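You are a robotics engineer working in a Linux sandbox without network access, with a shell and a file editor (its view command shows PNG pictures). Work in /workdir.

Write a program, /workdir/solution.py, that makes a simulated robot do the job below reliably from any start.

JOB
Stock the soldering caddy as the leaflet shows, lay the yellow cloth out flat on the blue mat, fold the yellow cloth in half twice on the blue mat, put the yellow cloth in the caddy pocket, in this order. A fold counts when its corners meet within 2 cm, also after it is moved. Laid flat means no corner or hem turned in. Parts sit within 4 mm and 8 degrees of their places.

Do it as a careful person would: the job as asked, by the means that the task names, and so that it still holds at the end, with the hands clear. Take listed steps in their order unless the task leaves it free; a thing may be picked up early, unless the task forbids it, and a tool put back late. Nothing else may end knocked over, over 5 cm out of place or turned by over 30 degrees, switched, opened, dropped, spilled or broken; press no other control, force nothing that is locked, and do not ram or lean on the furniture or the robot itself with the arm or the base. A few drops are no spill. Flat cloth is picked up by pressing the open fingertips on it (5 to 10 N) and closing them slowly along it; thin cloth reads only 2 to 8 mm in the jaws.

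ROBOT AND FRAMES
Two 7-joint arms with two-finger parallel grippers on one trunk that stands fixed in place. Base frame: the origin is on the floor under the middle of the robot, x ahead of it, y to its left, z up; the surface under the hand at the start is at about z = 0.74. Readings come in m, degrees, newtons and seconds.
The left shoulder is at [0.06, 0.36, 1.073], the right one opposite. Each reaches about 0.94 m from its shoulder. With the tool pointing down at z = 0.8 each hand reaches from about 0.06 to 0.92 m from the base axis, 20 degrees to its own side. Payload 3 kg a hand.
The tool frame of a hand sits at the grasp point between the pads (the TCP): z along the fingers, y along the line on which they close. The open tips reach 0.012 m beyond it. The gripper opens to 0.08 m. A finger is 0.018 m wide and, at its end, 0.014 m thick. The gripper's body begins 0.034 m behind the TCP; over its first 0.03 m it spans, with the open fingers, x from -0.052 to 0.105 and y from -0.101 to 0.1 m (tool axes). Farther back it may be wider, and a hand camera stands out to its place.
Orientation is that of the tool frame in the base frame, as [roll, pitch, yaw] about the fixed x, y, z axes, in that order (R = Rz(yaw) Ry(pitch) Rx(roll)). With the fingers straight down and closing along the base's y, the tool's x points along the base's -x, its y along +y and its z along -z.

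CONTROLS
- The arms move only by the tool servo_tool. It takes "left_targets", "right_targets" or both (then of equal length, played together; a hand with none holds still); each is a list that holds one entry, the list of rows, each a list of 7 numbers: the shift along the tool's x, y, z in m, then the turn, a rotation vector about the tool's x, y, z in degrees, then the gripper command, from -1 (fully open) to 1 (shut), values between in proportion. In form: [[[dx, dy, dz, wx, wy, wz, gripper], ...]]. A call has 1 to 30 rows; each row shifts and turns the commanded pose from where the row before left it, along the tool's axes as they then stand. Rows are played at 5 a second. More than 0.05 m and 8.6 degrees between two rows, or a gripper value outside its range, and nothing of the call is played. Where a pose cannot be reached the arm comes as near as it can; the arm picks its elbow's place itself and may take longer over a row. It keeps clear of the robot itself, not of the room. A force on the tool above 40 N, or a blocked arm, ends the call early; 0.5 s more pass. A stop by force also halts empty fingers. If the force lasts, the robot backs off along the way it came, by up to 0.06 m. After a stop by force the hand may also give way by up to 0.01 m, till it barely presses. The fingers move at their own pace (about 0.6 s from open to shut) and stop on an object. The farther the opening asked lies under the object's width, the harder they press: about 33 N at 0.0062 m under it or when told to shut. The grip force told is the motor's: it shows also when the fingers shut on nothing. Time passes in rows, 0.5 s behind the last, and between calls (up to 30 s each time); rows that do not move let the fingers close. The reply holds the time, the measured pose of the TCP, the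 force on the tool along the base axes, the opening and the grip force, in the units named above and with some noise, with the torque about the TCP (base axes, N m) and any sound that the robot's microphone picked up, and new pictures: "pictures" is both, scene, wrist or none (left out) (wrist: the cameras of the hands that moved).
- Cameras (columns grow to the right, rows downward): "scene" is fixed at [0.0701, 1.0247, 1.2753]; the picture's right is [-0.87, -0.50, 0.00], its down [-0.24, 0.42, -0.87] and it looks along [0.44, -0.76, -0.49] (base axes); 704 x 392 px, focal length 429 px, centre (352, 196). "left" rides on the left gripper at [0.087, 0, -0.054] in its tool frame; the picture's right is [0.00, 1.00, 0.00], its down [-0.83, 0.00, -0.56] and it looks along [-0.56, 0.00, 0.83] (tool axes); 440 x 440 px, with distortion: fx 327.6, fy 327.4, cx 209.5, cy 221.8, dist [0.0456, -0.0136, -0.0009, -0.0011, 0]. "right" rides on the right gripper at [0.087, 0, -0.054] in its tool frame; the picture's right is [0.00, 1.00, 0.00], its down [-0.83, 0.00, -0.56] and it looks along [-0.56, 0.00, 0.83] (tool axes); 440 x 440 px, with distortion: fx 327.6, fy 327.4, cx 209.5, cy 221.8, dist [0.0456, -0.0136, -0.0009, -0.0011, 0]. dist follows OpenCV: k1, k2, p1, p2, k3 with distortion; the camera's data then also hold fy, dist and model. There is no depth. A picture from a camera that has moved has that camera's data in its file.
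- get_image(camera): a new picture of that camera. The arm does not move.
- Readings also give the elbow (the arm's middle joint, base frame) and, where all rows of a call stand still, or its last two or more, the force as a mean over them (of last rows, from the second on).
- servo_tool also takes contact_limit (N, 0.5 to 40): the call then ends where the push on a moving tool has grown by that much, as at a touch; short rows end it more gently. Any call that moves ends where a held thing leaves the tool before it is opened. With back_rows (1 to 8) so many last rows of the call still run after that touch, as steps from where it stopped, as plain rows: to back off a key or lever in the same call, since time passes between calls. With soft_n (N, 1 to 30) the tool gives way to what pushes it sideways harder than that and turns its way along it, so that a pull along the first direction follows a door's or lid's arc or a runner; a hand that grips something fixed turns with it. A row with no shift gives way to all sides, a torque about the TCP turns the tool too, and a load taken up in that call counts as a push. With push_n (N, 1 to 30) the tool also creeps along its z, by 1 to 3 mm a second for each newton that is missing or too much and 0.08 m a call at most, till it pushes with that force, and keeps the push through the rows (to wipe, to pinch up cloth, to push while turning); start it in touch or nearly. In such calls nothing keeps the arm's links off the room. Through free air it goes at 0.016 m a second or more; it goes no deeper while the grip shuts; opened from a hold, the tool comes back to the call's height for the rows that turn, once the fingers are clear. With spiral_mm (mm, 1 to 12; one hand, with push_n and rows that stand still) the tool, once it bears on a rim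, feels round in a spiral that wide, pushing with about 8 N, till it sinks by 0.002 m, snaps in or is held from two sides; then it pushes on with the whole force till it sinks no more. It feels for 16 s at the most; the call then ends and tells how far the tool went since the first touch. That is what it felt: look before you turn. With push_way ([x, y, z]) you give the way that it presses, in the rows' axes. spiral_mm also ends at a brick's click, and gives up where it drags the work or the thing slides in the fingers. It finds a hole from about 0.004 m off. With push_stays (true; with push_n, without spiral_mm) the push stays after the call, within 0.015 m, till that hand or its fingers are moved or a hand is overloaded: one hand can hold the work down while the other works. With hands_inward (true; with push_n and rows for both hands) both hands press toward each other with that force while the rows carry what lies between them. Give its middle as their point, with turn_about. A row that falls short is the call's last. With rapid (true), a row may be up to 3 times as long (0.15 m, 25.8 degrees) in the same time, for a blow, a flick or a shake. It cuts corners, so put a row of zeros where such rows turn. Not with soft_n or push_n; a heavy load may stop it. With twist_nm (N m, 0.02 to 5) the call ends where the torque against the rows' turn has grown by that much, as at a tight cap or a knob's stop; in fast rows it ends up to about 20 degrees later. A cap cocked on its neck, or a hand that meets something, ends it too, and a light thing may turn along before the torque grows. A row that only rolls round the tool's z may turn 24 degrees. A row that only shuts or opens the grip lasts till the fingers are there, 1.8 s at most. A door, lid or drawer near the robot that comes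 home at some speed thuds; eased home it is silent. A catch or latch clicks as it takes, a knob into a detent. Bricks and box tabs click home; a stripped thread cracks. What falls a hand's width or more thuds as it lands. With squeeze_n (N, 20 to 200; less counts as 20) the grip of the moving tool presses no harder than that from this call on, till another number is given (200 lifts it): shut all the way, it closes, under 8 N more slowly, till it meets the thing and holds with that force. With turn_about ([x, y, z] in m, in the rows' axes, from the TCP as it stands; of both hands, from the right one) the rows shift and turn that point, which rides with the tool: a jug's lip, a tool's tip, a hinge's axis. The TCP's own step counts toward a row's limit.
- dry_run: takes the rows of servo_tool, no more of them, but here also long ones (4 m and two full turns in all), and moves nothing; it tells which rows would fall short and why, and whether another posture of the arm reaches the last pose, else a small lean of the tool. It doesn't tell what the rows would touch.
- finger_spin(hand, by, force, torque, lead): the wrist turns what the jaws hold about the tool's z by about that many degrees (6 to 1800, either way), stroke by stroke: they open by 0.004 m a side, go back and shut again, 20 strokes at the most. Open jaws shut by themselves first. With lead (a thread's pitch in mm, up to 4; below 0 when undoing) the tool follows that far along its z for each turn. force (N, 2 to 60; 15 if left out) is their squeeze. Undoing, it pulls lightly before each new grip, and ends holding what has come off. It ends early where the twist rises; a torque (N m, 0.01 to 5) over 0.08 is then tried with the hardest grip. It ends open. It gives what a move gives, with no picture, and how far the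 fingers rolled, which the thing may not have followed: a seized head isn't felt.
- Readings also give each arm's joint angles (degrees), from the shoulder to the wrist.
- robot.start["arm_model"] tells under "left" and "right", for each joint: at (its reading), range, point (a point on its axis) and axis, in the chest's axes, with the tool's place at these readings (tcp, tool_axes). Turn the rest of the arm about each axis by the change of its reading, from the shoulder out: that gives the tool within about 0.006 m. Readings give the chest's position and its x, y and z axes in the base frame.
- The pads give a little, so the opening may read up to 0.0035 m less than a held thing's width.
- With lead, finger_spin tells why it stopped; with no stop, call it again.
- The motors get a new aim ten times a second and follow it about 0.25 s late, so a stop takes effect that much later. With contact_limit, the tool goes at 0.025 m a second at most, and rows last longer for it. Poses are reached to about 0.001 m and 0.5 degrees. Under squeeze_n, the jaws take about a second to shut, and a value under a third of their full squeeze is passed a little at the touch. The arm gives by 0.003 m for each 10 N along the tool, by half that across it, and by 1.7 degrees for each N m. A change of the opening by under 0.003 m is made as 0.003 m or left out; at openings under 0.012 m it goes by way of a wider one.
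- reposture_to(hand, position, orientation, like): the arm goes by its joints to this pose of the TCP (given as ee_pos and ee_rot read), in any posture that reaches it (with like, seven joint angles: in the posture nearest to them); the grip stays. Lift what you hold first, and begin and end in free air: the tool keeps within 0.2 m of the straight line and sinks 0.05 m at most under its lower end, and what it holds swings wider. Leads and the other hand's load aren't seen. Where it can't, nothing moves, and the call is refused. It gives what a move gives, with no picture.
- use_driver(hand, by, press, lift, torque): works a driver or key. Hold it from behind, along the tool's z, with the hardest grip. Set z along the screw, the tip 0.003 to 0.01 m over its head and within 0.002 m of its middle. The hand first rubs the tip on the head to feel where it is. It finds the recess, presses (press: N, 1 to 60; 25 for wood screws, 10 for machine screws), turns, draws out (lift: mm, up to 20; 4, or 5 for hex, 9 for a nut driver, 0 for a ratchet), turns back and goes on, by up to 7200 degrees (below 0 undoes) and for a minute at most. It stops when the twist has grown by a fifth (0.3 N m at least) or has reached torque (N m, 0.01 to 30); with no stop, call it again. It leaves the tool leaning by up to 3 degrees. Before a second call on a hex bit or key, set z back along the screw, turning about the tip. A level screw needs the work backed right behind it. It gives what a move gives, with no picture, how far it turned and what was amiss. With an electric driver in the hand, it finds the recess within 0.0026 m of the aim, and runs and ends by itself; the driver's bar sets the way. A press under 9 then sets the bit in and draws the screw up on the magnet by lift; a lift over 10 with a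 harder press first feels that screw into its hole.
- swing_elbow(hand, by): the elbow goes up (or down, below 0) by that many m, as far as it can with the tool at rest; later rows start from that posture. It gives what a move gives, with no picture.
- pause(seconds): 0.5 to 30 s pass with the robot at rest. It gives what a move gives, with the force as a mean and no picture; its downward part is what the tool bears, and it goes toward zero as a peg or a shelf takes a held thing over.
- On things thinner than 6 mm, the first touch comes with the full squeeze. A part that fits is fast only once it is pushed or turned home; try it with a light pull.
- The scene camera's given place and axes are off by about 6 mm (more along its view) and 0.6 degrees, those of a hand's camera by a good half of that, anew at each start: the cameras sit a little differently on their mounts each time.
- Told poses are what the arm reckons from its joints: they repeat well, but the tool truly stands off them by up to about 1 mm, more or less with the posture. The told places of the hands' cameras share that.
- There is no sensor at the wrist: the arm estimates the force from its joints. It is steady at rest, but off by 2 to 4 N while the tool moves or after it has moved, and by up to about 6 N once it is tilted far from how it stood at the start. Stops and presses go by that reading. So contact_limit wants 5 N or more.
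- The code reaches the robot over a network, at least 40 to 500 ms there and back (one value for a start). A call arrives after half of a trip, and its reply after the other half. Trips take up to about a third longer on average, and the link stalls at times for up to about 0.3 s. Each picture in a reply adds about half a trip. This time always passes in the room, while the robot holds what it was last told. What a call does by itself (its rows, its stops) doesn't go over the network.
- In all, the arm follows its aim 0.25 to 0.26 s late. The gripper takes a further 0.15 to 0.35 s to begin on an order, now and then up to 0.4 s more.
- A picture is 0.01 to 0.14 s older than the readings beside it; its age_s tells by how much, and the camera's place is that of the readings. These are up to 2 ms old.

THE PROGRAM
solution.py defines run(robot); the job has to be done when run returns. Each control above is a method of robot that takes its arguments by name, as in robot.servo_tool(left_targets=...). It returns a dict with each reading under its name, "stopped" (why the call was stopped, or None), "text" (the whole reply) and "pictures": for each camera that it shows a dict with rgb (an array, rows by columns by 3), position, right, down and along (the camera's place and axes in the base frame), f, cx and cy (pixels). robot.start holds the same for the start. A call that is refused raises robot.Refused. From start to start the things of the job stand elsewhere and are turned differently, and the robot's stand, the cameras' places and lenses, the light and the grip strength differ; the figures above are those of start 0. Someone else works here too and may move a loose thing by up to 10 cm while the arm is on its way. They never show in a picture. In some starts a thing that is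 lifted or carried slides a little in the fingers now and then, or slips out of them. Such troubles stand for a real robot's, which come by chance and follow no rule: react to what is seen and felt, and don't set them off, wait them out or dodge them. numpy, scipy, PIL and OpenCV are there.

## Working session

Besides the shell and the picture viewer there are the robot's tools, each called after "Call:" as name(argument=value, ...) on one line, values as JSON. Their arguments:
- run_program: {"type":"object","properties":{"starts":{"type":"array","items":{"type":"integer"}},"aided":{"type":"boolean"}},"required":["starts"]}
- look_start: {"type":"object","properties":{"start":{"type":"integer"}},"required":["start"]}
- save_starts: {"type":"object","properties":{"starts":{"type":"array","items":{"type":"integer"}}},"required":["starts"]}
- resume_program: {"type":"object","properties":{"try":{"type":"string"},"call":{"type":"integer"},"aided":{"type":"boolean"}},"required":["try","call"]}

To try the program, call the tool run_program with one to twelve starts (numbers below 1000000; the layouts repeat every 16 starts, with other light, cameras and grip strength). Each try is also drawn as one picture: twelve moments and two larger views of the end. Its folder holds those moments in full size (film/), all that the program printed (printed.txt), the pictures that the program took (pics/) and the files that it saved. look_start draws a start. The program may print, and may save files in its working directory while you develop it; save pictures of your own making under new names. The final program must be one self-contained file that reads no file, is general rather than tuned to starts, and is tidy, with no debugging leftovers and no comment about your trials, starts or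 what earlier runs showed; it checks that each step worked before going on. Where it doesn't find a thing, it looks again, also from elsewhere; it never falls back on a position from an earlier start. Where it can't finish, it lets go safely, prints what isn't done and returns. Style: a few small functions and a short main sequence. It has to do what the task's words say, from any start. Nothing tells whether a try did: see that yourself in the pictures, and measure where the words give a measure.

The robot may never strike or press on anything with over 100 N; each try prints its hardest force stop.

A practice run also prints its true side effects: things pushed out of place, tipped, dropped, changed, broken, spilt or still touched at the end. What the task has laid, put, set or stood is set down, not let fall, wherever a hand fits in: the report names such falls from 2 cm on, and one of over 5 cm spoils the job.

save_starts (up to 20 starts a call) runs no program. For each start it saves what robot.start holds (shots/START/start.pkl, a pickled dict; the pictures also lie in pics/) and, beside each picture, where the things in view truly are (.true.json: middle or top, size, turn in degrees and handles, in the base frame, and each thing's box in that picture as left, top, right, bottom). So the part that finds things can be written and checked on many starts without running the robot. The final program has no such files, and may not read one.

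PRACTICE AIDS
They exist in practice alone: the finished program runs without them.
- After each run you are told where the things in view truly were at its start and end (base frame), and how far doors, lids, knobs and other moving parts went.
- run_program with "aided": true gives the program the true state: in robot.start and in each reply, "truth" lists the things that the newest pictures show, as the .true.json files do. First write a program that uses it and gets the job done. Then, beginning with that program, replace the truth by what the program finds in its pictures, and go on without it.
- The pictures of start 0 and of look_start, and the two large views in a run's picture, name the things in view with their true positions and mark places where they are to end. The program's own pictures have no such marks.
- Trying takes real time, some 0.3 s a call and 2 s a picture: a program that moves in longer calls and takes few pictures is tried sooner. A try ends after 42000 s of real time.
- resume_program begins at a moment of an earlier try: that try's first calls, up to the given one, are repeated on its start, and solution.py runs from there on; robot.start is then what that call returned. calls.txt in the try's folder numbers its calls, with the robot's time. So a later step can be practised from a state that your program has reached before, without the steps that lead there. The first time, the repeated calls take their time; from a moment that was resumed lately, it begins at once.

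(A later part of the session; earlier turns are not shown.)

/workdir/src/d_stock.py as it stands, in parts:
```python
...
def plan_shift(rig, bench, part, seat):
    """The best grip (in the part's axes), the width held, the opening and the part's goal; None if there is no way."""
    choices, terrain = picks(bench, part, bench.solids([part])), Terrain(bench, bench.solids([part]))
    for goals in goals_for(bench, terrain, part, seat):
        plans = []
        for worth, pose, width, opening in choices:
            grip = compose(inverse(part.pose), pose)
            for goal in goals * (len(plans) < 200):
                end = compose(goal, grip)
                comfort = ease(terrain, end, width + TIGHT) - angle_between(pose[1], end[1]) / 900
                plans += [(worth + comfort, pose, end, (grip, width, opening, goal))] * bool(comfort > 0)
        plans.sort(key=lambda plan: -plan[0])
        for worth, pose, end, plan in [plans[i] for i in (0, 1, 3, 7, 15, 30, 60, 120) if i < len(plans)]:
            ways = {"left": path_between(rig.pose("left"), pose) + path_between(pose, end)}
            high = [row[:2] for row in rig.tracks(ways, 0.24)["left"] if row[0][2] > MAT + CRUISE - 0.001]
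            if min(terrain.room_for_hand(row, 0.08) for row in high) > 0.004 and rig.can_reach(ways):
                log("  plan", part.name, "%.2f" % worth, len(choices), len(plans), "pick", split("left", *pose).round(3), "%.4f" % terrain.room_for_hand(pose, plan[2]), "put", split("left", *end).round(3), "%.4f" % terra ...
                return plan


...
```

Call:
run_program(starts=[416,419,420,424,428,431], aided=true)

```text
start 416: the program ran to its end; ended at 327 s after 172 calls; force stops 0; side effects: none; picture: runs/026_start416/film.png
truly, at the start (base frame, m): cleaner bottle middle [0.698, 0.386, 0.796], turned -94.0 degrees; flux bottle middle [0.765, 0.28, 0.78], turned 42.0 degrees; solder paste jar middle [0.619, 0.386, 0.772], turned -90.0 degrees; solder tube middle [0.535, 0.329, 0.789], turned -87.0 degrees; tip tinner pot middle [0.555, 0.386, 0.767], turned -90.0 degrees; solder mask bottle middle [0.407, 0.283, 0.752], turned 90.0 degrees; swab box middle [0.486, 0.417, 0.788], turned 84.0 degrees; braid box middle [0.491, 0.32, 0.776], turned -90.0 degrees; yellow cloth middle [0.544, -0.3, 0.756], its own corners [[0.636, -0.247, 0.742], [0.602, -0.327, 0.741], [0.504, -0.332, 0.741], [0.467, -0.223, 0.741]], 32% lying open; blue mat top [0.795, 0.095, 0.74], turned 90.0 degrees; caddy pocket top [0.585, 0.041, 0.754], turned -90.0 degrees; soldering caddy middle [0.585, 0.104, 0.761], turned -90.0 degrees; caddy board middle [0.585, 0.17, 0.75], turned -90.0 degrees; caddy leaflet middle [0.909, -0.014, 0.873], turned -92.0 degrees
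truly, at the end (base frame, m): cleaner bottle middle [0.663, 0.236, 0.8], turned -88.0 degrees; flux bottle middle [0.61, 0.174, 0.794], turned 32.0 degrees; solder paste jar middle [0.619, 0.386, 0.772], turned -90.0 degrees; solder tube middle [0.535, 0.329, 0.789], turned -87.0 degrees; tip tinner pot middle [0.555, 0.386, 0.767], turned -90.0 degrees; solder mask bottle middle [0.407, 0.283, 0.752], turned 90.0 degrees; swab box middle [0.662, 0.173, 0.792], turned 90.0 degrees; braid box middle [0.491, 0.32, 0.776], turned -90.0 degrees; yellow cloth middle [0.544, -0.3, 0.756], its own corners [[0.636, -0.247, 0.742], [0.602, -0.327, 0.741], [0.504, -0.332, 0.741], [0.467, -0.223, 0.741]], 32% lying open; blue mat top [0.795, 0.095, 0.74], turned 90.0 degrees; caddy pocket top [0.585, 0.041, 0.754], turned -90.0 degrees; soldering caddy middle [0.585, 0.104, 0.761], turned -90.0 degrees; caddy board middle [0.585, 0.17, 0.75], turned -90.0 degrees; logger box middle [0.525, -0.61, 0.76], turned -87.0 degrees; servo box middle [0.685, -0.61, 0.757], turned -87.0 degrees
UNFINISHED not in the caddy: solder tube, braid box, mask bottle, tinner pot, paste jar

start 419: the program ran to its end; ended at 1338 s after 538 calls; force stops 0; side effects: none; picture: runs/026_start419/film.png
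truly, at the start (base frame, m): cleaner bottle middle [0.581, 0.386, 0.796], turned -90.0 degrees; flux bottle middle [0.676, 0.287, 0.754], turned 89.0 degrees; solder paste jar middle [0.514, 0.46, 0.757], turned 4.0 degrees; solder tube middle [0.579, 0.439, 0.779], turned 136.0 degrees; tip tinner pot middle [0.454, 0.431, 0.764], turned -66.0 degrees; solder mask bottle middle [0.436, 0.347, 0.786], turned -58.0 degrees; swab box middle [0.502, 0.327, 0.788], turned 70.0 degrees; braid box middle [0.372, 0.38, 0.776], turned -116.0 degrees; yellow cloth middle [0.447, -0.254, 0.762], its own corners [[0.544, -0.235, 0.741], [0.485, -0.3, 0.741], [0.408, -0.291, 0.741], [0.458, -0.149, 0.76]], 22% lying open; blue mat top [0.695, 0.095, 0.74], turned 90.0 degrees; caddy pocket top [0.485, 0.041, 0.754], turned -90.0 degrees; caddy leaflet middle [0.793, -0.002, 0.873], turned -83.0 degrees; soldering caddy middle [0.485, 0.104, 0.761], turned -90.0 degrees; caddy board middle [0.485, 0.17, 0.75], turned -90.0 degrees
truly, at the end (base frame, m): cleaner bottle middle [0.563, 0.237, 0.8], turned -94.0 degrees; flux bottle middle [0.676, 0.287, 0.754], turned 89.0 degrees; solder paste jar middle [0.514, 0.46, 0.757], turned 4.0 degrees; solder tube middle [0.579, 0.439, 0.779], turned 136.0 degrees; tip tinner pot middle [0.454, 0.431, 0.764], turned -66.0 degrees; solder mask bottle middle [0.436, 0.347, 0.786], turned -59.0 degrees; swab box middle [0.562, 0.174, 0.792], turned 90.0 degrees; braid box middle [0.372, 0.38, 0.776], turned -116.0 degrees; yellow cloth middle [0.447, -0.254, 0.762], its own corners [[0.544, -0.235, 0.741], [0.485, -0.3, 0.741], [0.408, -0.291, 0.741], [0.458, -0.149, 0.76]], 22% lying open; blue mat top [0.695, 0.095, 0.74],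 turned 90.0 degrees; caddy pocket top [0.485, 0.041, 0.754], turned -90.0 degrees; logger box middle [0.425, -0.61, 0.76], turned -87.0 degrees; soldering caddy middle [0.485, 0.104, 0.761], turned -90.0 degrees; caddy board middle [0.485, 0.17, 0.75], turned -90.0 degrees; servo box middle [0.585, -0.61, 0.757], turned -87.0 degrees
UNFINISHED not in the caddy: flux bottle, solder tube, braid box, mask bottle, tinner pot, paste jar

start 420: the program ran to its end; ended at 797 s after 378 calls; force stops 0; side effects: none; picture: runs/026_start420/film.png
truly, at the start (base frame, m): cleaner bottle middle [0.534, 0.547, 0.76], turned -11.0 degrees; flux bottle middle [0.585, 0.339, 0.78], turned -31.0 degrees; solder paste jar middle [0.469, 0.436, 0.772], turned -90.0 degrees; solder tube middle [0.491, 0.521, 0.75], turned 180.0 degrees; tip tinner pot middle [0.376, 0.491, 0.762], turned 155.0 degrees; solder mask bottle middle [0.308, 0.431, 0.786], turned -23.0 degrees; swab box middle [0.26, 0.534, 0.761], turned -48.0 degrees; braid box middle [0.28, 0.377, 0.772], turned 175.0 degrees; yellow cloth middle [0.441, -0.191, 0.756], its own corners [[0.527, -0.11, 0.743], [0.511, -0.207, 0.741], [0.411, -0.234, 0.741], [0.356, -0.118, 0.751]], 32% lying open; blue mat top [0.645, 0.145, 0.74], turned 90.0 degrees; caddy pocket top [0.435, 0.091, 0.754], turned -90.0 degrees; caddy leaflet middle [0.772, 0.101, 0.873], turned -106.0 degrees; soldering caddy middle [0.435, 0.154, 0.761], turned -90.0 degrees; caddy board middle [0.435, 0.22, 0.75], turned -90.0 degrees
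truly, at the end (base frame, m): cleaner bottle middle [0.513, 0.286, 0.8], turned -49.0 degrees; flux bottle middle [0.462, 0.224, 0.794], turned -27.0 degrees; solder paste jar middle [0.469, 0.436, 0.772], turned -90.0 degrees; solder tube middle [0.46, 0.286, 0.793], turned 140.0 degrees; tip tinner pot middle [0.36, 0.287, 0.771], turned 161.0 degrees; solder mask bottle middle [0.412, 0.287, 0.79], turned -54.0 degrees; braid box middle [0.412, 0.225, 0.78], turned 91.0 degrees; yellow cloth middle [0.441, -0.191, 0.756], its own corners [[0.527, -0.11, 0.743], [0.511, -0.207, 0.741], [0.411, -0.234, 0.741], [0.356, -0.118, 0.751]], 32% lying open; blue mat top [0.645, 0.145, 0.74], turned 90.0 degrees; caddy board middle [0.435, 0.22, 0.75], turned -90.0 degrees; soldering caddy middle [0.435, 0.154, 0.761], turned -90.0 degrees; logger box middle [0.375, -0.56, 0.76], turned -87.0 degrees; servo box middle [0.535, -0.56, 0.757], turned -87.0 degrees; brown carton left wall middle [0.415, -0.72, 0.748], turned to 2.0 degrees (shut 90.0, open 0.0); brown carton left top flap middle [0.495, -0.72, 0.748], turned to 0.0 degrees (shut 90.0, open 0.0); brown carton left bottom flap middle [0.335, -0.72, 0.748], turned to 0.0 degrees (shut 90.0, open 0.0)
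truly, parts that move: brown carton left wall turns from 90 (shut) to 0 (open) degrees: 2 at the start, 2 to 2 on the way, 2 at the end; brown carton left bottom flap turns from 90 (shut) to 0 (open) degrees: 0 at the start, 0 to 0 on the way, 0 at the end; brown carton left top flap turns from 90 (shut) to 0 (open) degrees: 0 at the start, 0 to 0 on the way, 0 at the end
UNFINISHED not in the caddy: paste jar

start 424: the program ran to its end; ended at 570 s after 306 calls; force stops 0; side effects: none; picture: runs/026_start424/film.png
truly, at the start (base frame, m): cleaner bottle middle [0.539, 0.45, 0.796], turned 8.0 degrees; flux bottle middle [0.589, 0.323, 0.78], turned 11.0 degrees; solder paste jar middle [0.375, 0.45, 0.772], turned 70.0 degrees; solder tube middle [0.449, 0.485, 0.779], turned -25.0 degrees; tip tinner pot middle [0.49, 0.373, 0.767], turned -20.0 degrees; solder mask bottle middle [0.256, 0.371, 0.752], turned -89.0 degrees; swab box middle [0.391, 0.367, 0.788], turned 5.0 degrees; braid box middle [0.262, 0.426, 0.749], turned 95.0 degrees; yellow cloth middle [0.496, -0.202, 0.757], its own corners [[0.587, -0.156, 0.749], [0.549, -0.227, 0.741], [0.441, -0.249, 0.741], [0.394, -0.144, 0.741]], 25% lying open; blue mat top [0.645, 0.145, 0.74], turned 90.0 degrees; caddy pocket top [0.435, 0.091, 0.754], turned -90.0 degrees; soldering caddy middle [0.435, 0.154, 0.761], turned -90.0 degrees; caddy board middle [0.435, 0.22, 0.75], turned -90.0 degrees; caddy leaflet middle [0.751, 0.06, 0.873], turned -98.0 degrees
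truly, at the end (base frame, m): cleaner bottle middle [0.514, 0.286, 0.8], turned 17.0 degrees; flux bottle middle [0.46, 0.224, 0.794], turned 3.0 degrees; solder paste jar middle [0.362, 0.225, 0.776], turned 108.0 degrees; solder tube middle [0.46, 0.287, 0.793], turned 7.0 degrees; tip tinner pot middle [0.36, 0.287, 0.771], turned 18.0 degrees; solder mask bottle middle [0.413, 0.286, 0.79], turned 155.0 degrees; swab box middle [0.514, 0.225, 0.792], turned 90.0 degrees; braid box middle [0.414, 0.225, 0.78], turned 90.0 degrees; yellow cloth middle [0.496, -0.202, 0.757], its own corners [[0.587, -0.156, 0.749], [0.549, -0.227, 0.741], [0.441, -0.249, 0.741], [0.394, -0.144, 0.741]], 25% lying open; blue mat top [0.645, 0.145, 0.74], turned 90.0 degrees; caddy pocket top [0.435, 0.091, 0.754], turned -90.0 degrees; logger box middle [0.375, -0.56, 0.76], turned -87.0 degrees; servo box middle [0.535, -0.56, 0.757], turned -87.0 degrees; soldering caddy middle [0.435, 0.154, 0.761], turned -90.0 degrees; caddy board middle [0.435, 0.22, 0.75], turned -90.0 degrees; brown carton left wall middle [0.415, -0.72, 0.748], turned to 2.0 degrees (shut 90.0, open 0.0)
truly, parts that move: brown carton left wall turns from 90 (shut) to 0 (open) degrees: 2 at the start, 2 to 2 on the way, 2 at the end

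start 428: the program ran to its end; ended at 510 s after 251 calls; force stops 0; side effects: none; picture: runs/026_start428/film.png
truly, at the start (base frame, m): cleaner bottle middle [0.518, 0.394, 0.796], turned 92.0 degrees; flux bottle middle [0.674, 0.236, 0.76], turned 77.0 degrees; solder paste jar middle [0.454, 0.368, 0.772], turned 30.0 degrees; solder tube middle [0.339, 0.251, 0.779], turned -178.0 degrees; tip tinner pot middle [0.448, 0.439, 0.763], turned -122.0 degrees; solder mask bottle middle [0.303, 0.368, 0.752], turned 90.0 degrees; swab box middle [0.357, 0.487, 0.752], turned -13.0 degrees; braid box middle [0.391, 0.32, 0.776], turned -90.0 degrees; yellow cloth middle [0.419, -0.246, 0.758], its own corners [[0.525, -0.221, 0.741], [0.464, -0.294, 0.741], [0.392, -0.264, 0.741], [0.363, -0.153, 0.741]], 29% lying open; blue mat top [0.695, 0.095, 0.74], turned 90.0 degrees; caddy pocket top [0.485, 0.041, 0.754], turned -90.0 degrees; soldering caddy middle [0.485, 0.104, 0.761], turned -90.0 degrees; caddy board middle [0.485, 0.17, 0.75], turned -90.0 degrees; caddy leaflet middle [0.8, 0.062, 0.873], turned -90.0 degrees
truly, at the end (base frame, m): cleaner bottle middle [0.563, 0.236, 0.8], turned 94.0 degrees; flux bottle middle [0.674, 0.236, 0.76], turned 77.0 degrees; solder paste jar middle [0.454, 0.368, 0.772], turned 30.0 degrees; solder tube middle [0.339, 0.251, 0.779], turned -178.0 degrees; tip tinner pot middle [0.448, 0.439, 0.763], turned -122.0 degrees; solder mask bottle middle [0.303, 0.368, 0.752], turned 90.0 degrees; swab box middle [0.562, 0.174, 0.792], turned 90.0 degrees; braid box middle [0.391, 0.32, 0.776], turned -90.0 degrees; yellow cloth middle [0.419, -0.246, 0.758], its own corners [[0.525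, -0.221, 0.741], [0.464, -0.294, 0.741], [0.392, -0.264, 0.741], [0.363, -0.153, 0.741]], 29% lying open; blue mat top [0.695, 0.095, 0.74], turned 90.0 degrees; caddy pocket top [0.485, 0.041, 0.754], turned -90.0 degrees; caddy leaflet middle [0.8, 0.062, 0.873], turned -90.0 degrees; soldering caddy middle [0.485, 0.104, 0.761], turned -90.0 degrees; caddy board middle [0.485, 0.17, 0.75], turned -90.0 degrees; logger box middle [0.425, -0.61, 0.76], turned -87.0 degrees; servo box middle [0.585, -0.61, 0.757], turned -87.0 degrees
UNFINISHED not in the caddy: flux bottle, solder tube, braid box, mask bottle, tinner pot, paste jar

start 431: the program ran to its end; ended at 763 s after 367 calls; force stops 0; side effects: none; picture: runs/026_start431/film.png
truly, at the start (base frame, m): cleaner bottle middle [0.528, 0.49, 0.76], turned -178.0 degrees; flux bottle middle [0.613, 0.294, 0.78], turned -179.0 degrees; solder paste jar middle [0.462, 0.368, 0.772], turned -2.0 degrees; solder tube middle [0.469, 0.32, 0.789], turned -90.0 degrees; tip tinner pot middle [0.405, 0.386, 0.767], turned -90.0 degrees; solder mask bottle middle [0.252, 0.348, 0.752], turned 90.0 degrees; swab box middle [0.3, 0.476, 0.752], turned 47.0 degrees; braid box middle [0.341, 0.32, 0.776], turned -90.0 degrees; yellow cloth middle [0.385, -0.214, 0.756], its own corners [[0.502, -0.205, 0.743], [0.434, -0.26, 0.741], [0.289, -0.224, 0.741], [0.328, -0.104, 0.741]], 31% lying open; blue mat top [0.645, 0.095, 0.74], turned 90.0 degrees; caddy pocket top [0.435, 0.041, 0.754], turned -90.0 degrees; caddy leaflet middle [0.758, 0.181, 0.873], turned -86.0 degrees; soldering caddy middle [0.435, 0.104, 0.761], turned -90.0 degrees; caddy board middle [0.435, 0.17, 0.75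], turned -90.0 degrees
truly, at the end (base frame, m): cleaner bottle middle [0.528, 0.49, 0.76], turned -178.0 degrees; flux bottle middle [0.613, 0.294, 0.78], turned -179.0 degrees; solder paste jar middle [0.462, 0.368, 0.772], turned -2.0 degrees; solder tube middle [0.469, 0.32, 0.789], turned -90.0 degrees; tip tinner pot middle [0.405, 0.386, 0.767], turned -90.0 degrees; solder mask bottle middle [0.252, 0.348, 0.752], turned 90.0 degrees; swab box middle [0.514, 0.175, 0.792], turned -90.0 degrees; braid box middle [0.341, 0.32, 0.776], turned -90.0 degrees; yellow cloth middle [0.385, -0.214, 0.756], its own corners [[0.502, -0.205, 0.743], [0.434, -0.26, 0.741], [0.289, -0.224, 0.741], [0.328, -0.104, 0.741]], 31% lying open; blue mat top [0.645, 0.095, 0.74], turned 90.0 degrees; logger box middle [0.375, -0.61, 0.76], turned -87.0 degrees; servo box middle [0.535, -0.61, 0.757], turned -87.0 degrees; caddy board middle [0.435, 0.17, 0.75], turned -90.0 degrees; soldering caddy middle [0.435, 0.104, 0.761], turned -90.0 degrees; caddy leaflet middle [0.758, 0.181, 0.873], turned -86.0 degrees
UNFINISHED not in the caddy: cleaner bottle, flux bottle, solder tube, braid box, mask bottle, tinner pot, paste jar
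```

```bash
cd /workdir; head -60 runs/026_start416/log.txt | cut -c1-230
```

```text
  caddy 0.7344
  unwind left [-38.4, 4.9, 37.4, 117.9, -6.8, 45.8, -167.3] [-16.8, 4.0, 15.3, 118.0, -4.0, 45.6, -169.2]
caddy [0.5848, 0.2045, 0.772] -0.0046 [-0.0038, 0.0017, 0.0025, 0.0069, 0.0025, -0.0028]
  top swab box [0.13, -0.13] 0
   swab box survey 0.80 at [0.486, 0.417, 0.788] tilt 0 err [-0.0, -0.4, 0.0] true tilt 0
   cleaner bottle survey 0.78 at [0.698, 0.385, 0.796] tilt 0 err [-0.5, -0.5, 0.0] true tilt 0
   flux bottle survey 0.82 at [0.765, 0.279, 0.78] tilt 0 err [-0.1, -0.7, 0.5] true tilt 0
   solder tube survey 0.83 at [0.535, 0.329, 0.789] tilt 0 err [-0.3, -0.2, 0.0] true tilt 0
  top braid box [0.049, -0.049, -0.002, 0.002] 0
   braid box survey 0.60 at [0.491, 0.319, 0.776] tilt 0 err [0.3, -0.5, 0.0] true tilt 0
   mask bottle survey 0.79 at [0.407, 0.283, 0.752] tilt 90 err [-0.3, -0.3, 0.0] true tilt 90
   tinner pot survey 0.79 at [0.555, 0.385, 0.768] tilt 0 err [0.0, -0.5, 0.5] true tilt 0
   paste jar survey 0.89 at [0.619, 0.385, 0.772] tilt 0 err [-0.1, -0.5, 0.0] true tilt 0
== swab box t 35.1 real 118
  plan swab box 5.33 106 178 pick [0.486, 0.417, 0.817, -0.0, 0.0, -6.164] 0.0442 put [0.663, 0.174, 0.821, 0.0, 0.0, -0.005] 0.1105 w (np.float64(0.042), np.float64(0.054000000000000006))
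   swab box again 0.76 moved [ 0.1 -0.3  0. ] gone [] at [0.486, 0.416, 0.788] tilt 0 err [0.0, -0.7, 0.0] true tilt 0
  top swab box [0.054, -0.054] 0.2595
  gripped 0.0420 t 62.3 real 160 | l [0.4864, 0.4168, 0.8181] F [-1.4, 0.2, 3.9] w 0.041
  in hand 0.33 foot [1.0, -1.0, 0.0] turn [0.2, 0.2, -0.0] w 0.041
   swab box held at [0.663, 0.174, 0.842] tilt 0 err [0.8, 0.0, 0.7] true tilt 1
  hole [-0.0, -0.2, 0.0]
  down 0.0028 t 70.3 real 187 | l [0.6629, 0.1728, 0.8218] F [-0.1, -0.9, 4.4] w 0.041
== cleaner bottle t 73.9 real 195
  plan cleaner bottle 5.33 485 201 pick [0.698, 0.385, 0.816, -0.0, -0.0, -77.122] 0.1017 put [0.663, 0.236, 0.819, -0.0, -0.0, -75.005] 0.0254 w (np.float64(0.04), np.float64(0.052000000000000005))
   cleaner bottle again 0.74 moved [0.1 0.  0. ] gone [] at [0.698, 0.385, 0.796] tilt 0 err [-0.4, -0.5, 0.0] true tilt 0
  gripped 0.0400 t 89.0 real 225 | l [0.6977, 0.3854, 0.8158] F [-1.4, 0.2, 0.5] w 0.0382
  unwind left [-14.4, 23.2, 27.9, 111.3, -14.3, 49.2, -54.4] [11.1, 20.7, 0.7, 111.5, -0.9, 48.2, -63.0]
  in hand 0.01 foot [-0.1, -1.8, 0.2] turn [0.0, -1.4, 0.0] w 0.0382
   cleaner bottle held at [0.663, 0.235, 0.85] tilt 0 err [-0.2, -0.8, -0.3] true tilt 0
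  hole [-0.1, -0.3, 0.0]
  down 0.0017 t 98.0 real 258 | l [0.6627, 0.2352, 0.8192] F [-1.7, -0.8, 3.8] w 0.0382
== flux bottle t 101.3 real 269
  plan flux bottle 4.94 126 206 pick [0.765, 0.279, 0.793, 0.0, -0.0, 45.826] 0.0084 put [0.611, 0.174, 0.807, -0.0, 0.0, 29.995] 0.0122 w (np.float64(0.028), np.float64(0.04))
   flux bottle again 0.79 moved [0.  0.3 0. ] gone [] at [0.765, 0.28, 0.78] tilt 0 err [-0.1, -0.3, 0.5] true tilt 0
  gripped 0.0280 t 116.8 real 308 | l [0.7658, 0.2797, 0.7932] F [-0.8, 0.3, 1.2] w 0.0273
  in hand 0.25 foot [-1.6, -1.0, -0.6] turn [-0.4, 0.3, -0.0] w 0.0273
   flux bottle held at [0.611, 0.173, 0.845] tilt 0 err [1.4, 0.0, 1.0] true tilt 1
  hole [-0.0, -0.1, 0.0]
  down 0.0020 t 125.6 real 336 | l [0.6108, 0.1732, 0.807] F [-0.3, 1.4, 3.5] w 0.0273
== solder tube t 129.9 real 347
  plan solder tube 5.28 791 203 pick [0.535, 0.329, 0.819, -0.0, 0.0, -91.054] 0.0970 put [0.611, 0.236, 0.823, 0.0, -0.0, -45.005] 0.0074 w (np.float64(0.02), np.float64(0.032))
   solder tube again 0.78 moved [-0.1 -0.2  0. ] gone [] at [0.535, 0.329, 0.789] tilt 0 err [-0.4, -0.4, 0.0] true tilt 0
  top solder tube [0.03, -0.03] 0.06
== solder tube t 137.2 real 365
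  plan solder tube 5.33 797 212 pick [0.535, 0.329, 0.819, -0.0, 0.0, 2.093] 0.1041 put [0.611, 0.236, 0.823, -0.0, 0.0, -0.005] 0.0210 w (np.float64(0.02), np.float64(0.032))
   solder tube again 0.64 moved [ 0.3 -0.2  0. ] gone [] at [0.535, 0.328, 0.789] tilt 0 err [-0.2, -0.6, 0.0] true tilt 0
  top solder tube [0.03, -0.027] 0.1197
== solder tube t 144.7 real 385
  plan solder tube 5.33 794 201 pick [0.535, 0.328, 0.819, 0.0, -0.0, -1.241] 0.1061 put [0.611, 0.236, 0.823, 0.0, 0.0, -0.005] 0.0210 w (np.float64(0.02), np.float64(0.032))
   solder tube again 0.67 moved [ 0.  -0.1  0. ] gone [] at [0.535, 0.328, 0.789] tilt 0 err [-0.2, -0.6, 0.0] true tilt 0
  top solder tube [0.033, -0.028] 0.1774
== solder tube t 149.8 real 398
  plan solder tube 5.33 790 200 pick [0.535, 0.328, 0.819, 0.0, -0.0, -0.765] 0.1061 put [0.611, 0.236, 0.823, 0.0, 0.0, -0.005] 0.0210 w (np.float64(0.02), np.float64(0.032))
   solder tube again 0.67 moved [-0.   0.2  0. ] gone [] at [0.535, 0.329, 0.789] tilt 0 err [-0.2, -0.4, 0.0] true tilt 0
  top solder tube [0.031, -0.028] 0.2384
== solder tube t 155.0 real 414
  plan solder tube 5.33 791 212 pick [0.535, 0.329, 0.819, 0.0, 0.0, -2.542] 0.1081 put [0.611, 0.236, 0.823, 0.0, 0.0, -0.005] 0.0210 w (np.float64(0.02), np.float64(0.032))
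   solder tube again 0.68 moved [-0.1 -0.1  0. ] gone [] at [0.535, 0.328, 0.789] tilt 0 err [-0.2, -0.6, 0.0] true tilt 0
  top solder tube [0.032, -0.029] 0.2968
== solder tube t 159.8 real 429
```

```bash
cd /workdir && sed -i 's/"w", plan\[1:3\])/"w", np.array(plan[1:3]))/' src/d_stock.py; f(){ grep -v -E 'survey|  top |^   seated' runs/026_start$1/log.txt | sed -E 's/ w \(np.*//; s/ real [0-9]+//; s/ true tilt/ tt/' | cut -c1-170; }; f 424 | head -120
```

```text
  caddy 0.7234
  unwind left [-30.0, -36.8, 23.3, 149.9, 26.1, 73.7, 48.6] [-6.0, -33.8, 1.9, 150.8, 14.1, 69.0, 59.4]
caddy [0.4346, 0.2553, 0.772] -0.04 [-0.0016, 0.0048, 0.0013, -0.0024, -0.0014, -0.0044]
== swab box t 31.5
  plan swab box 5.21 101 173 pick [0.391, 0.367, 0.817, -0.0, -0.0, -84.981] 0.0945 put [0.513, 0.224, 0.821, 0.0, 0.0, -0.04] 0.0862
   swab box again 0.52 moved [ 0.2 -0.1  0. ] gone [] at [0.391, 0.367, 0.788] tilt 0 err [-0.1, -0.2, 0.0] tt 0
  gripped 0.0420 t 60.7 | l [0.3908, 0.3666, 0.8175] F [-0.6, -0.2, -2.0] w 0.0412
  in hand 0.24 foot [1.9, 0.3, -1.8] turn [0.2, -0.1, 0.0] w 0.0412
   swab box held at [0.513, 0.226, 0.842] tilt 0 err [-0.2, -0.2, 0.0] tt 0
  hole [0.1, 0.1, 0.0]
  STOP 69.2 stopped in row 3 (left hand): the force on the tool changed by as much as was asked; the commanded pose now lies on the row's line, as far along as th
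  down 0.0021 t 69.2 | l [0.5134, 0.2249, 0.8211] F [-0.3, 0.3, -1.6] w 0.0412
== cleaner bottle t 72.4
  plan cleaner bottle 5.33 479 201 pick [0.538, 0.45, 0.816, 0.0, 0.0, -95.84] 0.0425 put [0.513, 0.286, 0.82, 0.0, 0.0, -90.04] 0.0326
   cleaner bottle again 0.62 moved [0.4 0.1 0. ] gone [] at [0.539, 0.45, 0.796] tilt 0 err [-0.3, -0.1, 0.0] tt 0
  gripped 0.0400 t 85.5 | l [0.5381, 0.4496, 0.8144] F [-0.1, -0.5, -1.7] w 0.0392
  in hand 0.03 foot [2.0, 3.9, 1.7] turn [-0.1, 3.0, 0.0] w 0.0389
   cleaner bottle held at [0.512, 0.287, 0.849] tilt 0 err [-0.6, -0.9, -0.6] tt 0
  hole [-0.1, -0.7, 0.0]
  STOP 92.1 stopped in row 3 (left hand): the force on the tool changed by as much as was asked; the commanded pose now lies on the row's line, as far along as th
  down 0.0011 t 92.1 | l [0.5128, 0.285, 0.8186] F [-0.1, -0.8, -0.5] w 0.0392
== flux bottle t 95.3
  plan flux bottle 4.94 159 201 pick [0.588, 0.323, 0.793, -0.0, -0.0, -134.234] 0.0128 put [0.461, 0.224, 0.807, 0.0, -0.0, -150.04] 0.0122
   flux bottle again 0.59 moved [ 0. -0.  0.] gone [] at [0.588, 0.323, 0.78] tilt 0 err [-0.7, -0.2, 0.5] tt 0
== flux bottle t 100.1
  plan flux bottle 5.07 160 205 pick [0.588, 0.323, 0.793, -0.0, -0.0, -2.966] 0.0084 put [0.461, 0.224, 0.807, 0.0, -0.0, -0.04] 0.0120
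   flux bottle again 0.73 moved [0.1 0.  0. ] gone [] at [0.588, 0.323, 0.78] tilt 0 err [-0.6, -0.1, 0.5] tt 0
== flux bottle t 108.5
  plan flux bottle 4.95 164 202 pick [0.588, 0.323, 0.793, -0.0, -0.0, -142.627] 0.0124 put [0.461, 0.224, 0.807, 0.0, -0.0, -150.04] 0.0122
   flux bottle again 0.62 moved [-0.2 -0.   0. ] gone [] at [0.588, 0.323, 0.78] tilt 0 err [-0.8, -0.2, 0.5] tt 0
  gripped 0.0280 t 123.9 | l [0.5884, 0.3235, 0.7933] F [-0.6, -0.6, -0.8] w 0.0272
  in hand 0.25 foot [-0.0, -0.2, 0.4] turn [-0.6, 0.0, 0.0] w 0.0272
   flux bottle held at [0.461, 0.225, 0.845] tilt 0 err [-0.7, -0.1, 0.0] tt 1
  hole [-0.2, -0.0, 0.0]
  STOP 130.4 stopped in row 3 (left hand): the force on the tool changed by as much as was asked; the commanded pose now lies on the row's line, as far along as th
  down 0.0022 t 130.4 | l [0.4599, 0.2236, 0.8072] F [-0.1, 0.5, 0.0] w 0.0272
== solder tube t 134.0
  plan solder tube 5.17 808 208 pick [0.449, 0.485, 0.809, -0.0, 0.0, -83.373] 0.1664 put [0.461, 0.286, 0.823, -0.0, -0.0, -45.04] 0.0078
   solder tube again 0.68 moved [0.  0.2 0. ] gone [] at [0.449, 0.485, 0.779] tilt 0 err [-0.3, 0.2, 0.0] tt 0
  gripped 0.0200 t 146.1 | l [0.4485, 0.485, 0.8092] F [-0.2, 0.0, -1.5] w 0.0199
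  in hand 0.50 foot [2.2, -0.4, -0.9] turn [-0.0, 0.3, 0.0] w 0.0199
   solder tube held at [0.463, 0.285, 0.842] tilt 0 err [1.1, 0.2, -1.0] tt 0
  hole [0.3, -0.2, 0.0]
  down 0.0010 t 154.0 | l [0.4593, 0.2867, 0.8228] F [-0.6, 0.0, 2.0] w 0.0199
  unwind left [27.6, -26.5, -35.0, 145.2, -22.8, 45.5, -161.6] [11.4, -23.2, -19.5, 145.9, -12.3, 43.2, -169.1]
  seated swab box [1.0, 1.0, 1.0]
  seated cleaner bottle [1.0, 1.0, 1.0]
  seated flux bottle [1.0, 1.0, 1.0]
  seated solder tube [1.0, 1.0, 0.9869999885559082]
== braid box t 172.0
   braid box again 0.37 moved [2.5 0.6 0. ] gone [] at [0.262, 0.426, 0.749] tilt 90 err [-0.2, -0.4, 0.0] tt 90
  plan braid box 2.42 2 18 pick [0.262, 0.426, 0.763, -2.706, 29.878, 5.175] 0.0010 put [0.515, 0.57, 0.763, 24.522, 17.282, -54.825] 0.0572
   braid box again 0.60 moved [0.1 0.3 0. ] gone [] at [0.262, 0.426, 0.749] tilt 90 err [-0.1, -0.1, 0.0] tt 90
  gripped 0.0480 t 191.2 | l [0.2621, 0.426, 0.7636] F [-0.2, -1.4, -1.2] w 0.0465
  unwind left [-25.5, 9.0, 8.9, 128.8, -35.3, 58.1, -47.9] [0.7, 9.2, -17.9, 129.2, -30.9, 56.1, -50.9]
  in hand 0.43 foot [0.8, 0.1, -2.9] turn [-0.0, 0.6, 0.1] w 0.0465
   braid box held at [0.516, 0.571, 0.796] tilt 90 err [0.6, -0.7, -2.8] tt 90
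  down 0.0003 t 200.3 | l [0.514, 0.5706, 0.7634] F [-0.6, 0.6, 0.0] w 0.0465
== braid box t 203.8
  plan braid box 4.00 88 204 pick [0.505, 0.584, 0.758, -44.957, -31.684, 125.175] 0.0584 put [0.51, 0.562, 0.783, 30.311, -17.5, 60.0] 0.0300
  unwind left [-18.6, 12.6, -24.9, 131.2, 65.4, 70.9, 39.0] [-49.4, 11.4, 6.9, 131.7, 60.7, 65.9, 41.3]
   braid box again 0.54 moved [-1.   1.6  0. ] gone [] at [0.514, 0.572, 0.749] tilt 90 err [-0.2, 0.9, 0.0] tt 90
  gripped 0.0480 t 220.7 | l [0.5045, 0.5855, 0.7582] F [-2.7, -2.0, -1.3] w 0.0473
  unwind left [-40.5, -0.5, 14.7, 146.2, -77.3, 19.1, 105.5] [-40.5, -0.6, 14.7, 146.2, -77.2, 19.1, 105.5]
  in hand 0.54 foot [1.4, 0.1, -1.2] turn [0.2, -0.3, -0.6] w 0.047
   braid box held at [0.515, 0.571, 0.816] tilt 0 err [-0.5, 0.2, 0.6] tt 1
  STOP 232.8 stopped in row 2 (left hand): the force on the tool changed by as much as was asked; the commanded pose now lies on the row's line, as far along as th
  down 0.0039 t 232.8 | l [0.5104, 0.5629, 0.7839] F [-1.6, 1.4, -1.5] w 0.047
== braid box t 236.2
  plan braid box 5.20 113 20 pick [0.515, 0.57, 0.783, 0.0, -0.0, -120.0] 0.0999 put [0.413, 0.224, 0.797, 0.0, -0.0, -0.04] 0.0084
  unwind left [-104.5, 22.3, 79.8, 134.7, -31.8, 45.6, -122.2] [-30.4, 3.8, 5.6, 136.2, -0.8, 39.9, -144.2]
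   braid box again 0.42 moved [1.  0.5 0. ] gone [] at [0.516, 0.571, 0.766] tilt 0 err [0.8, -0.2, 0.0] tt 0
  gripped 0.0480 t 253.6 | l [0.5159, 0.5706, 0.7825] F [-1.3, 0.6, -2.5] w 0.047
  unwind left [-15.5, -19.5, 39.5, 158.0, 19.7, 39.1, 6.8] [-14.0, -19.1, 37.8, 158.1, 18.7, 38.9, 7.3]
  in hand 0.00 foot [0.0, 0.0, 0.0] turn [0.0, 0.0, 0.0] w 0.047
   braid box held at [0.412, 0.224, 0.83] tilt 0 err [-0.8, -0.1, -0.7] tt 0
  hole [0.2, 0.2, 0.0]
  STOP 264.0 stopped in row 3 (left hand): the force on the tool changed by as much as was asked; the commanded pose now lies on the row's line, as far along as th
  down 0.0014 t 264.0 | l [0.4135, 0.2242, 0.7964] F [-0.7, -0.4, -1.8] w 0.047
== mask bottle t 267.2
  SHORT 269.8 {'left': [0.049, -0.042, 0.001, 0.101, 0.099, -0.3]}
  SHORT 271.1 {'left': [0.048, -0.042, 0.002, 0.004, 0.6, -0.3]}
  SHORT 271.9 {'left': [0.047, -0.04, 0.002, 0.004, 0.6, -0.3]}
  unwind left [-49.9, -98.2, 71.8, 173.8, 72.4, 100.5, -44.4] [-49.9, -98.2, 71.8, 173.8, 72.4, 100.5, -44.4]
   mask bottle again 0.85 moved [1.4 0.3 2.2] gone [] at [0.255, 0.371, 0.754] tilt 90 err [-0.7, 0.1, 2.2] tt 90
  plan mask bottle 3.44 3 34 pick [0.255, 0.371, 0.769, -14.247, 30.438, -2.795] 0.0380 put [0.515, 0.57, 0.766, 18.896, 27.33, -62.846] 0.1030
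  unwind left [-76.1, -71.2, 71.3, 162.9, 48.1, 105.3, -62.9] [-47.9, -37.4, 40.9, 167.0, 26.7, 80.9, -36.7]
   mask bottle again 0.86 moved [ 0.3  0.2 -2.2] gone [] at [0.256, 0.371, 0.752] tilt 90 err [-0.3, 0.3, -0.0] tt 90
  gripped 0.0240 t 284.1 | l [0.2552, 0.3713, 0.766] F [-1.0, -1.2, -2.2] w 0.0224
  unwind left [-60.4, 20.9, 47.2, 118.9, -39.8, 77.4, -54.8] [-5.2, 14.6, -11.5, 120.5, -24.2, 69.3, -66.0]
  in hand 0.45 foot [-2.3, -2.7, -2.2] turn [0.1, 0.3, -0.8] w 0.0224
   mask bottle held at [0.513, 0.568, 0.8] tilt 89 err [0.7, -0.3, -1.9] tt 90
  down 0.0005 t 293.9 | l [0.5174, 0.574, 0.7657] F [-1.3, 1.8, 1.6] w 0.0224
== mask bottle t 297.6
  plan mask bottle 3.74 206 207 pick [0.513, 0.573, 0.758, -47.048, -28.487, 121.194] 0.0604 put [0.509, 0.569, 0.779, 7.358, -34.218, 12.136] 0.0500
  unwind left [-22.3, 13.4, -19.7, 129.6, 63.2, 71.8, 38.5] [-48.4, 12.6, 7.4, 130.1, 58.8, 67.4, 40.7]
   mask bottle again 0.71 moved [0.7 2.2 0. ] gone [] at [0.515, 0.572, 0.752] tilt 90 err [-0.5, 0.5, -0.0] tt 90
  gripped 0.0240 t 315.8 | l [0.5132, 0.5754, 0.7583] F [-1.0, -1.1, -1.3] w 0.023
  unwind left [-32.0, 2.6, 16.5, 142.8, 100.1, 1.2, -103.4] [-87.5, 6.9, 50.3, 153.3, -45.3, -13.5, 20.3]
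  in hand 0.33 foot [2.2, 0.8, -2.1] turn [0.2, -1.1, -0.6] w 0.023
   mask bottle held at [0.516, 0.572, 0.824] tilt 1 err [1.3, 0.6, 0.4] tt 1
  down 0.0129 t 329.5 | l [0.5073, 0.5685, 0.7912] F [-1.4, 0.3, -2.1] w 0.023
  unwind left [-137.2, 48.1, 137.8, 150.1, -19.9, 78.7, 59.3] [-7.3, -34.9, 1.8, 150.7, 8.4, 75.5, 31.3]
  unwind left [17.1, -28.1, -29.0, 146.1, -29.0, 53.6, -113.7] [8.0, -26.2, -20.6, 146.4, -23.8, 51.9, -117.5]
  seated swab box [nan, 1.0, nan]
  seated cleaner bottle [1.0, 1.0, 1.0]
  seated flux bottle [1.0, nan, 1.0]
  seated solder tube [1.0, 0.9998999834060669, 0.9980000257492065]
  seated braid box [1.0, nan, 1.0]
== mask bottle t 350.7
  plan mask bottle 5.07 572 200 pick [0.512, 0.57, 0.787, 0.0, -0.0, -0.061] 0.1172 put [0.413, 0.286, 0.801, 0.0, -0.0, -0.04] 0.0070
   mask bottle again 0.73 moved [ 0.1 -0.1  1.2] gone [] at [0.512, 0.569, 0.777] tilt 2 err [-0.1, -0.5, 1.2] tt 0
== mask bottle t 362.1
  plan mask bottle 5.04 540 202 pick [0.512, 0.569, 0.788, 0.47, -1.513, -3.115] 0.1191 put [0.413, 0.286, 0.801, 0.0, -0.0, -0.04] 0.0070
   mask bottle again 0.77 moved [ 0.2 -0.  -1.2] gone [] at [0.512, 0.569, 0.776] tilt 0 err [0.2, -0.6, 0.0] tt 0
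  gripped 0.0240 t 376.1 | l [0.5117, 0.57, 0.7869] F [-1.2, -0.5, 0.0] w 0.0235
  in hand 0.21 foot [1.4, 0.4, -0.5] turn [0.7, 0.5, -0.0] w 0.0232
   mask bottle held at [0.413, 0.287, 0.841] tilt 0 err [-0.6, -0.3, 0.0] tt 1
  hole [-0.0, -0.1, 0.0]
  STOP 383.5 stopped in row 3 (left hand): the force on the tool changed by as much as was asked; the commanded pose now lies on the row's line, as far along as th
```

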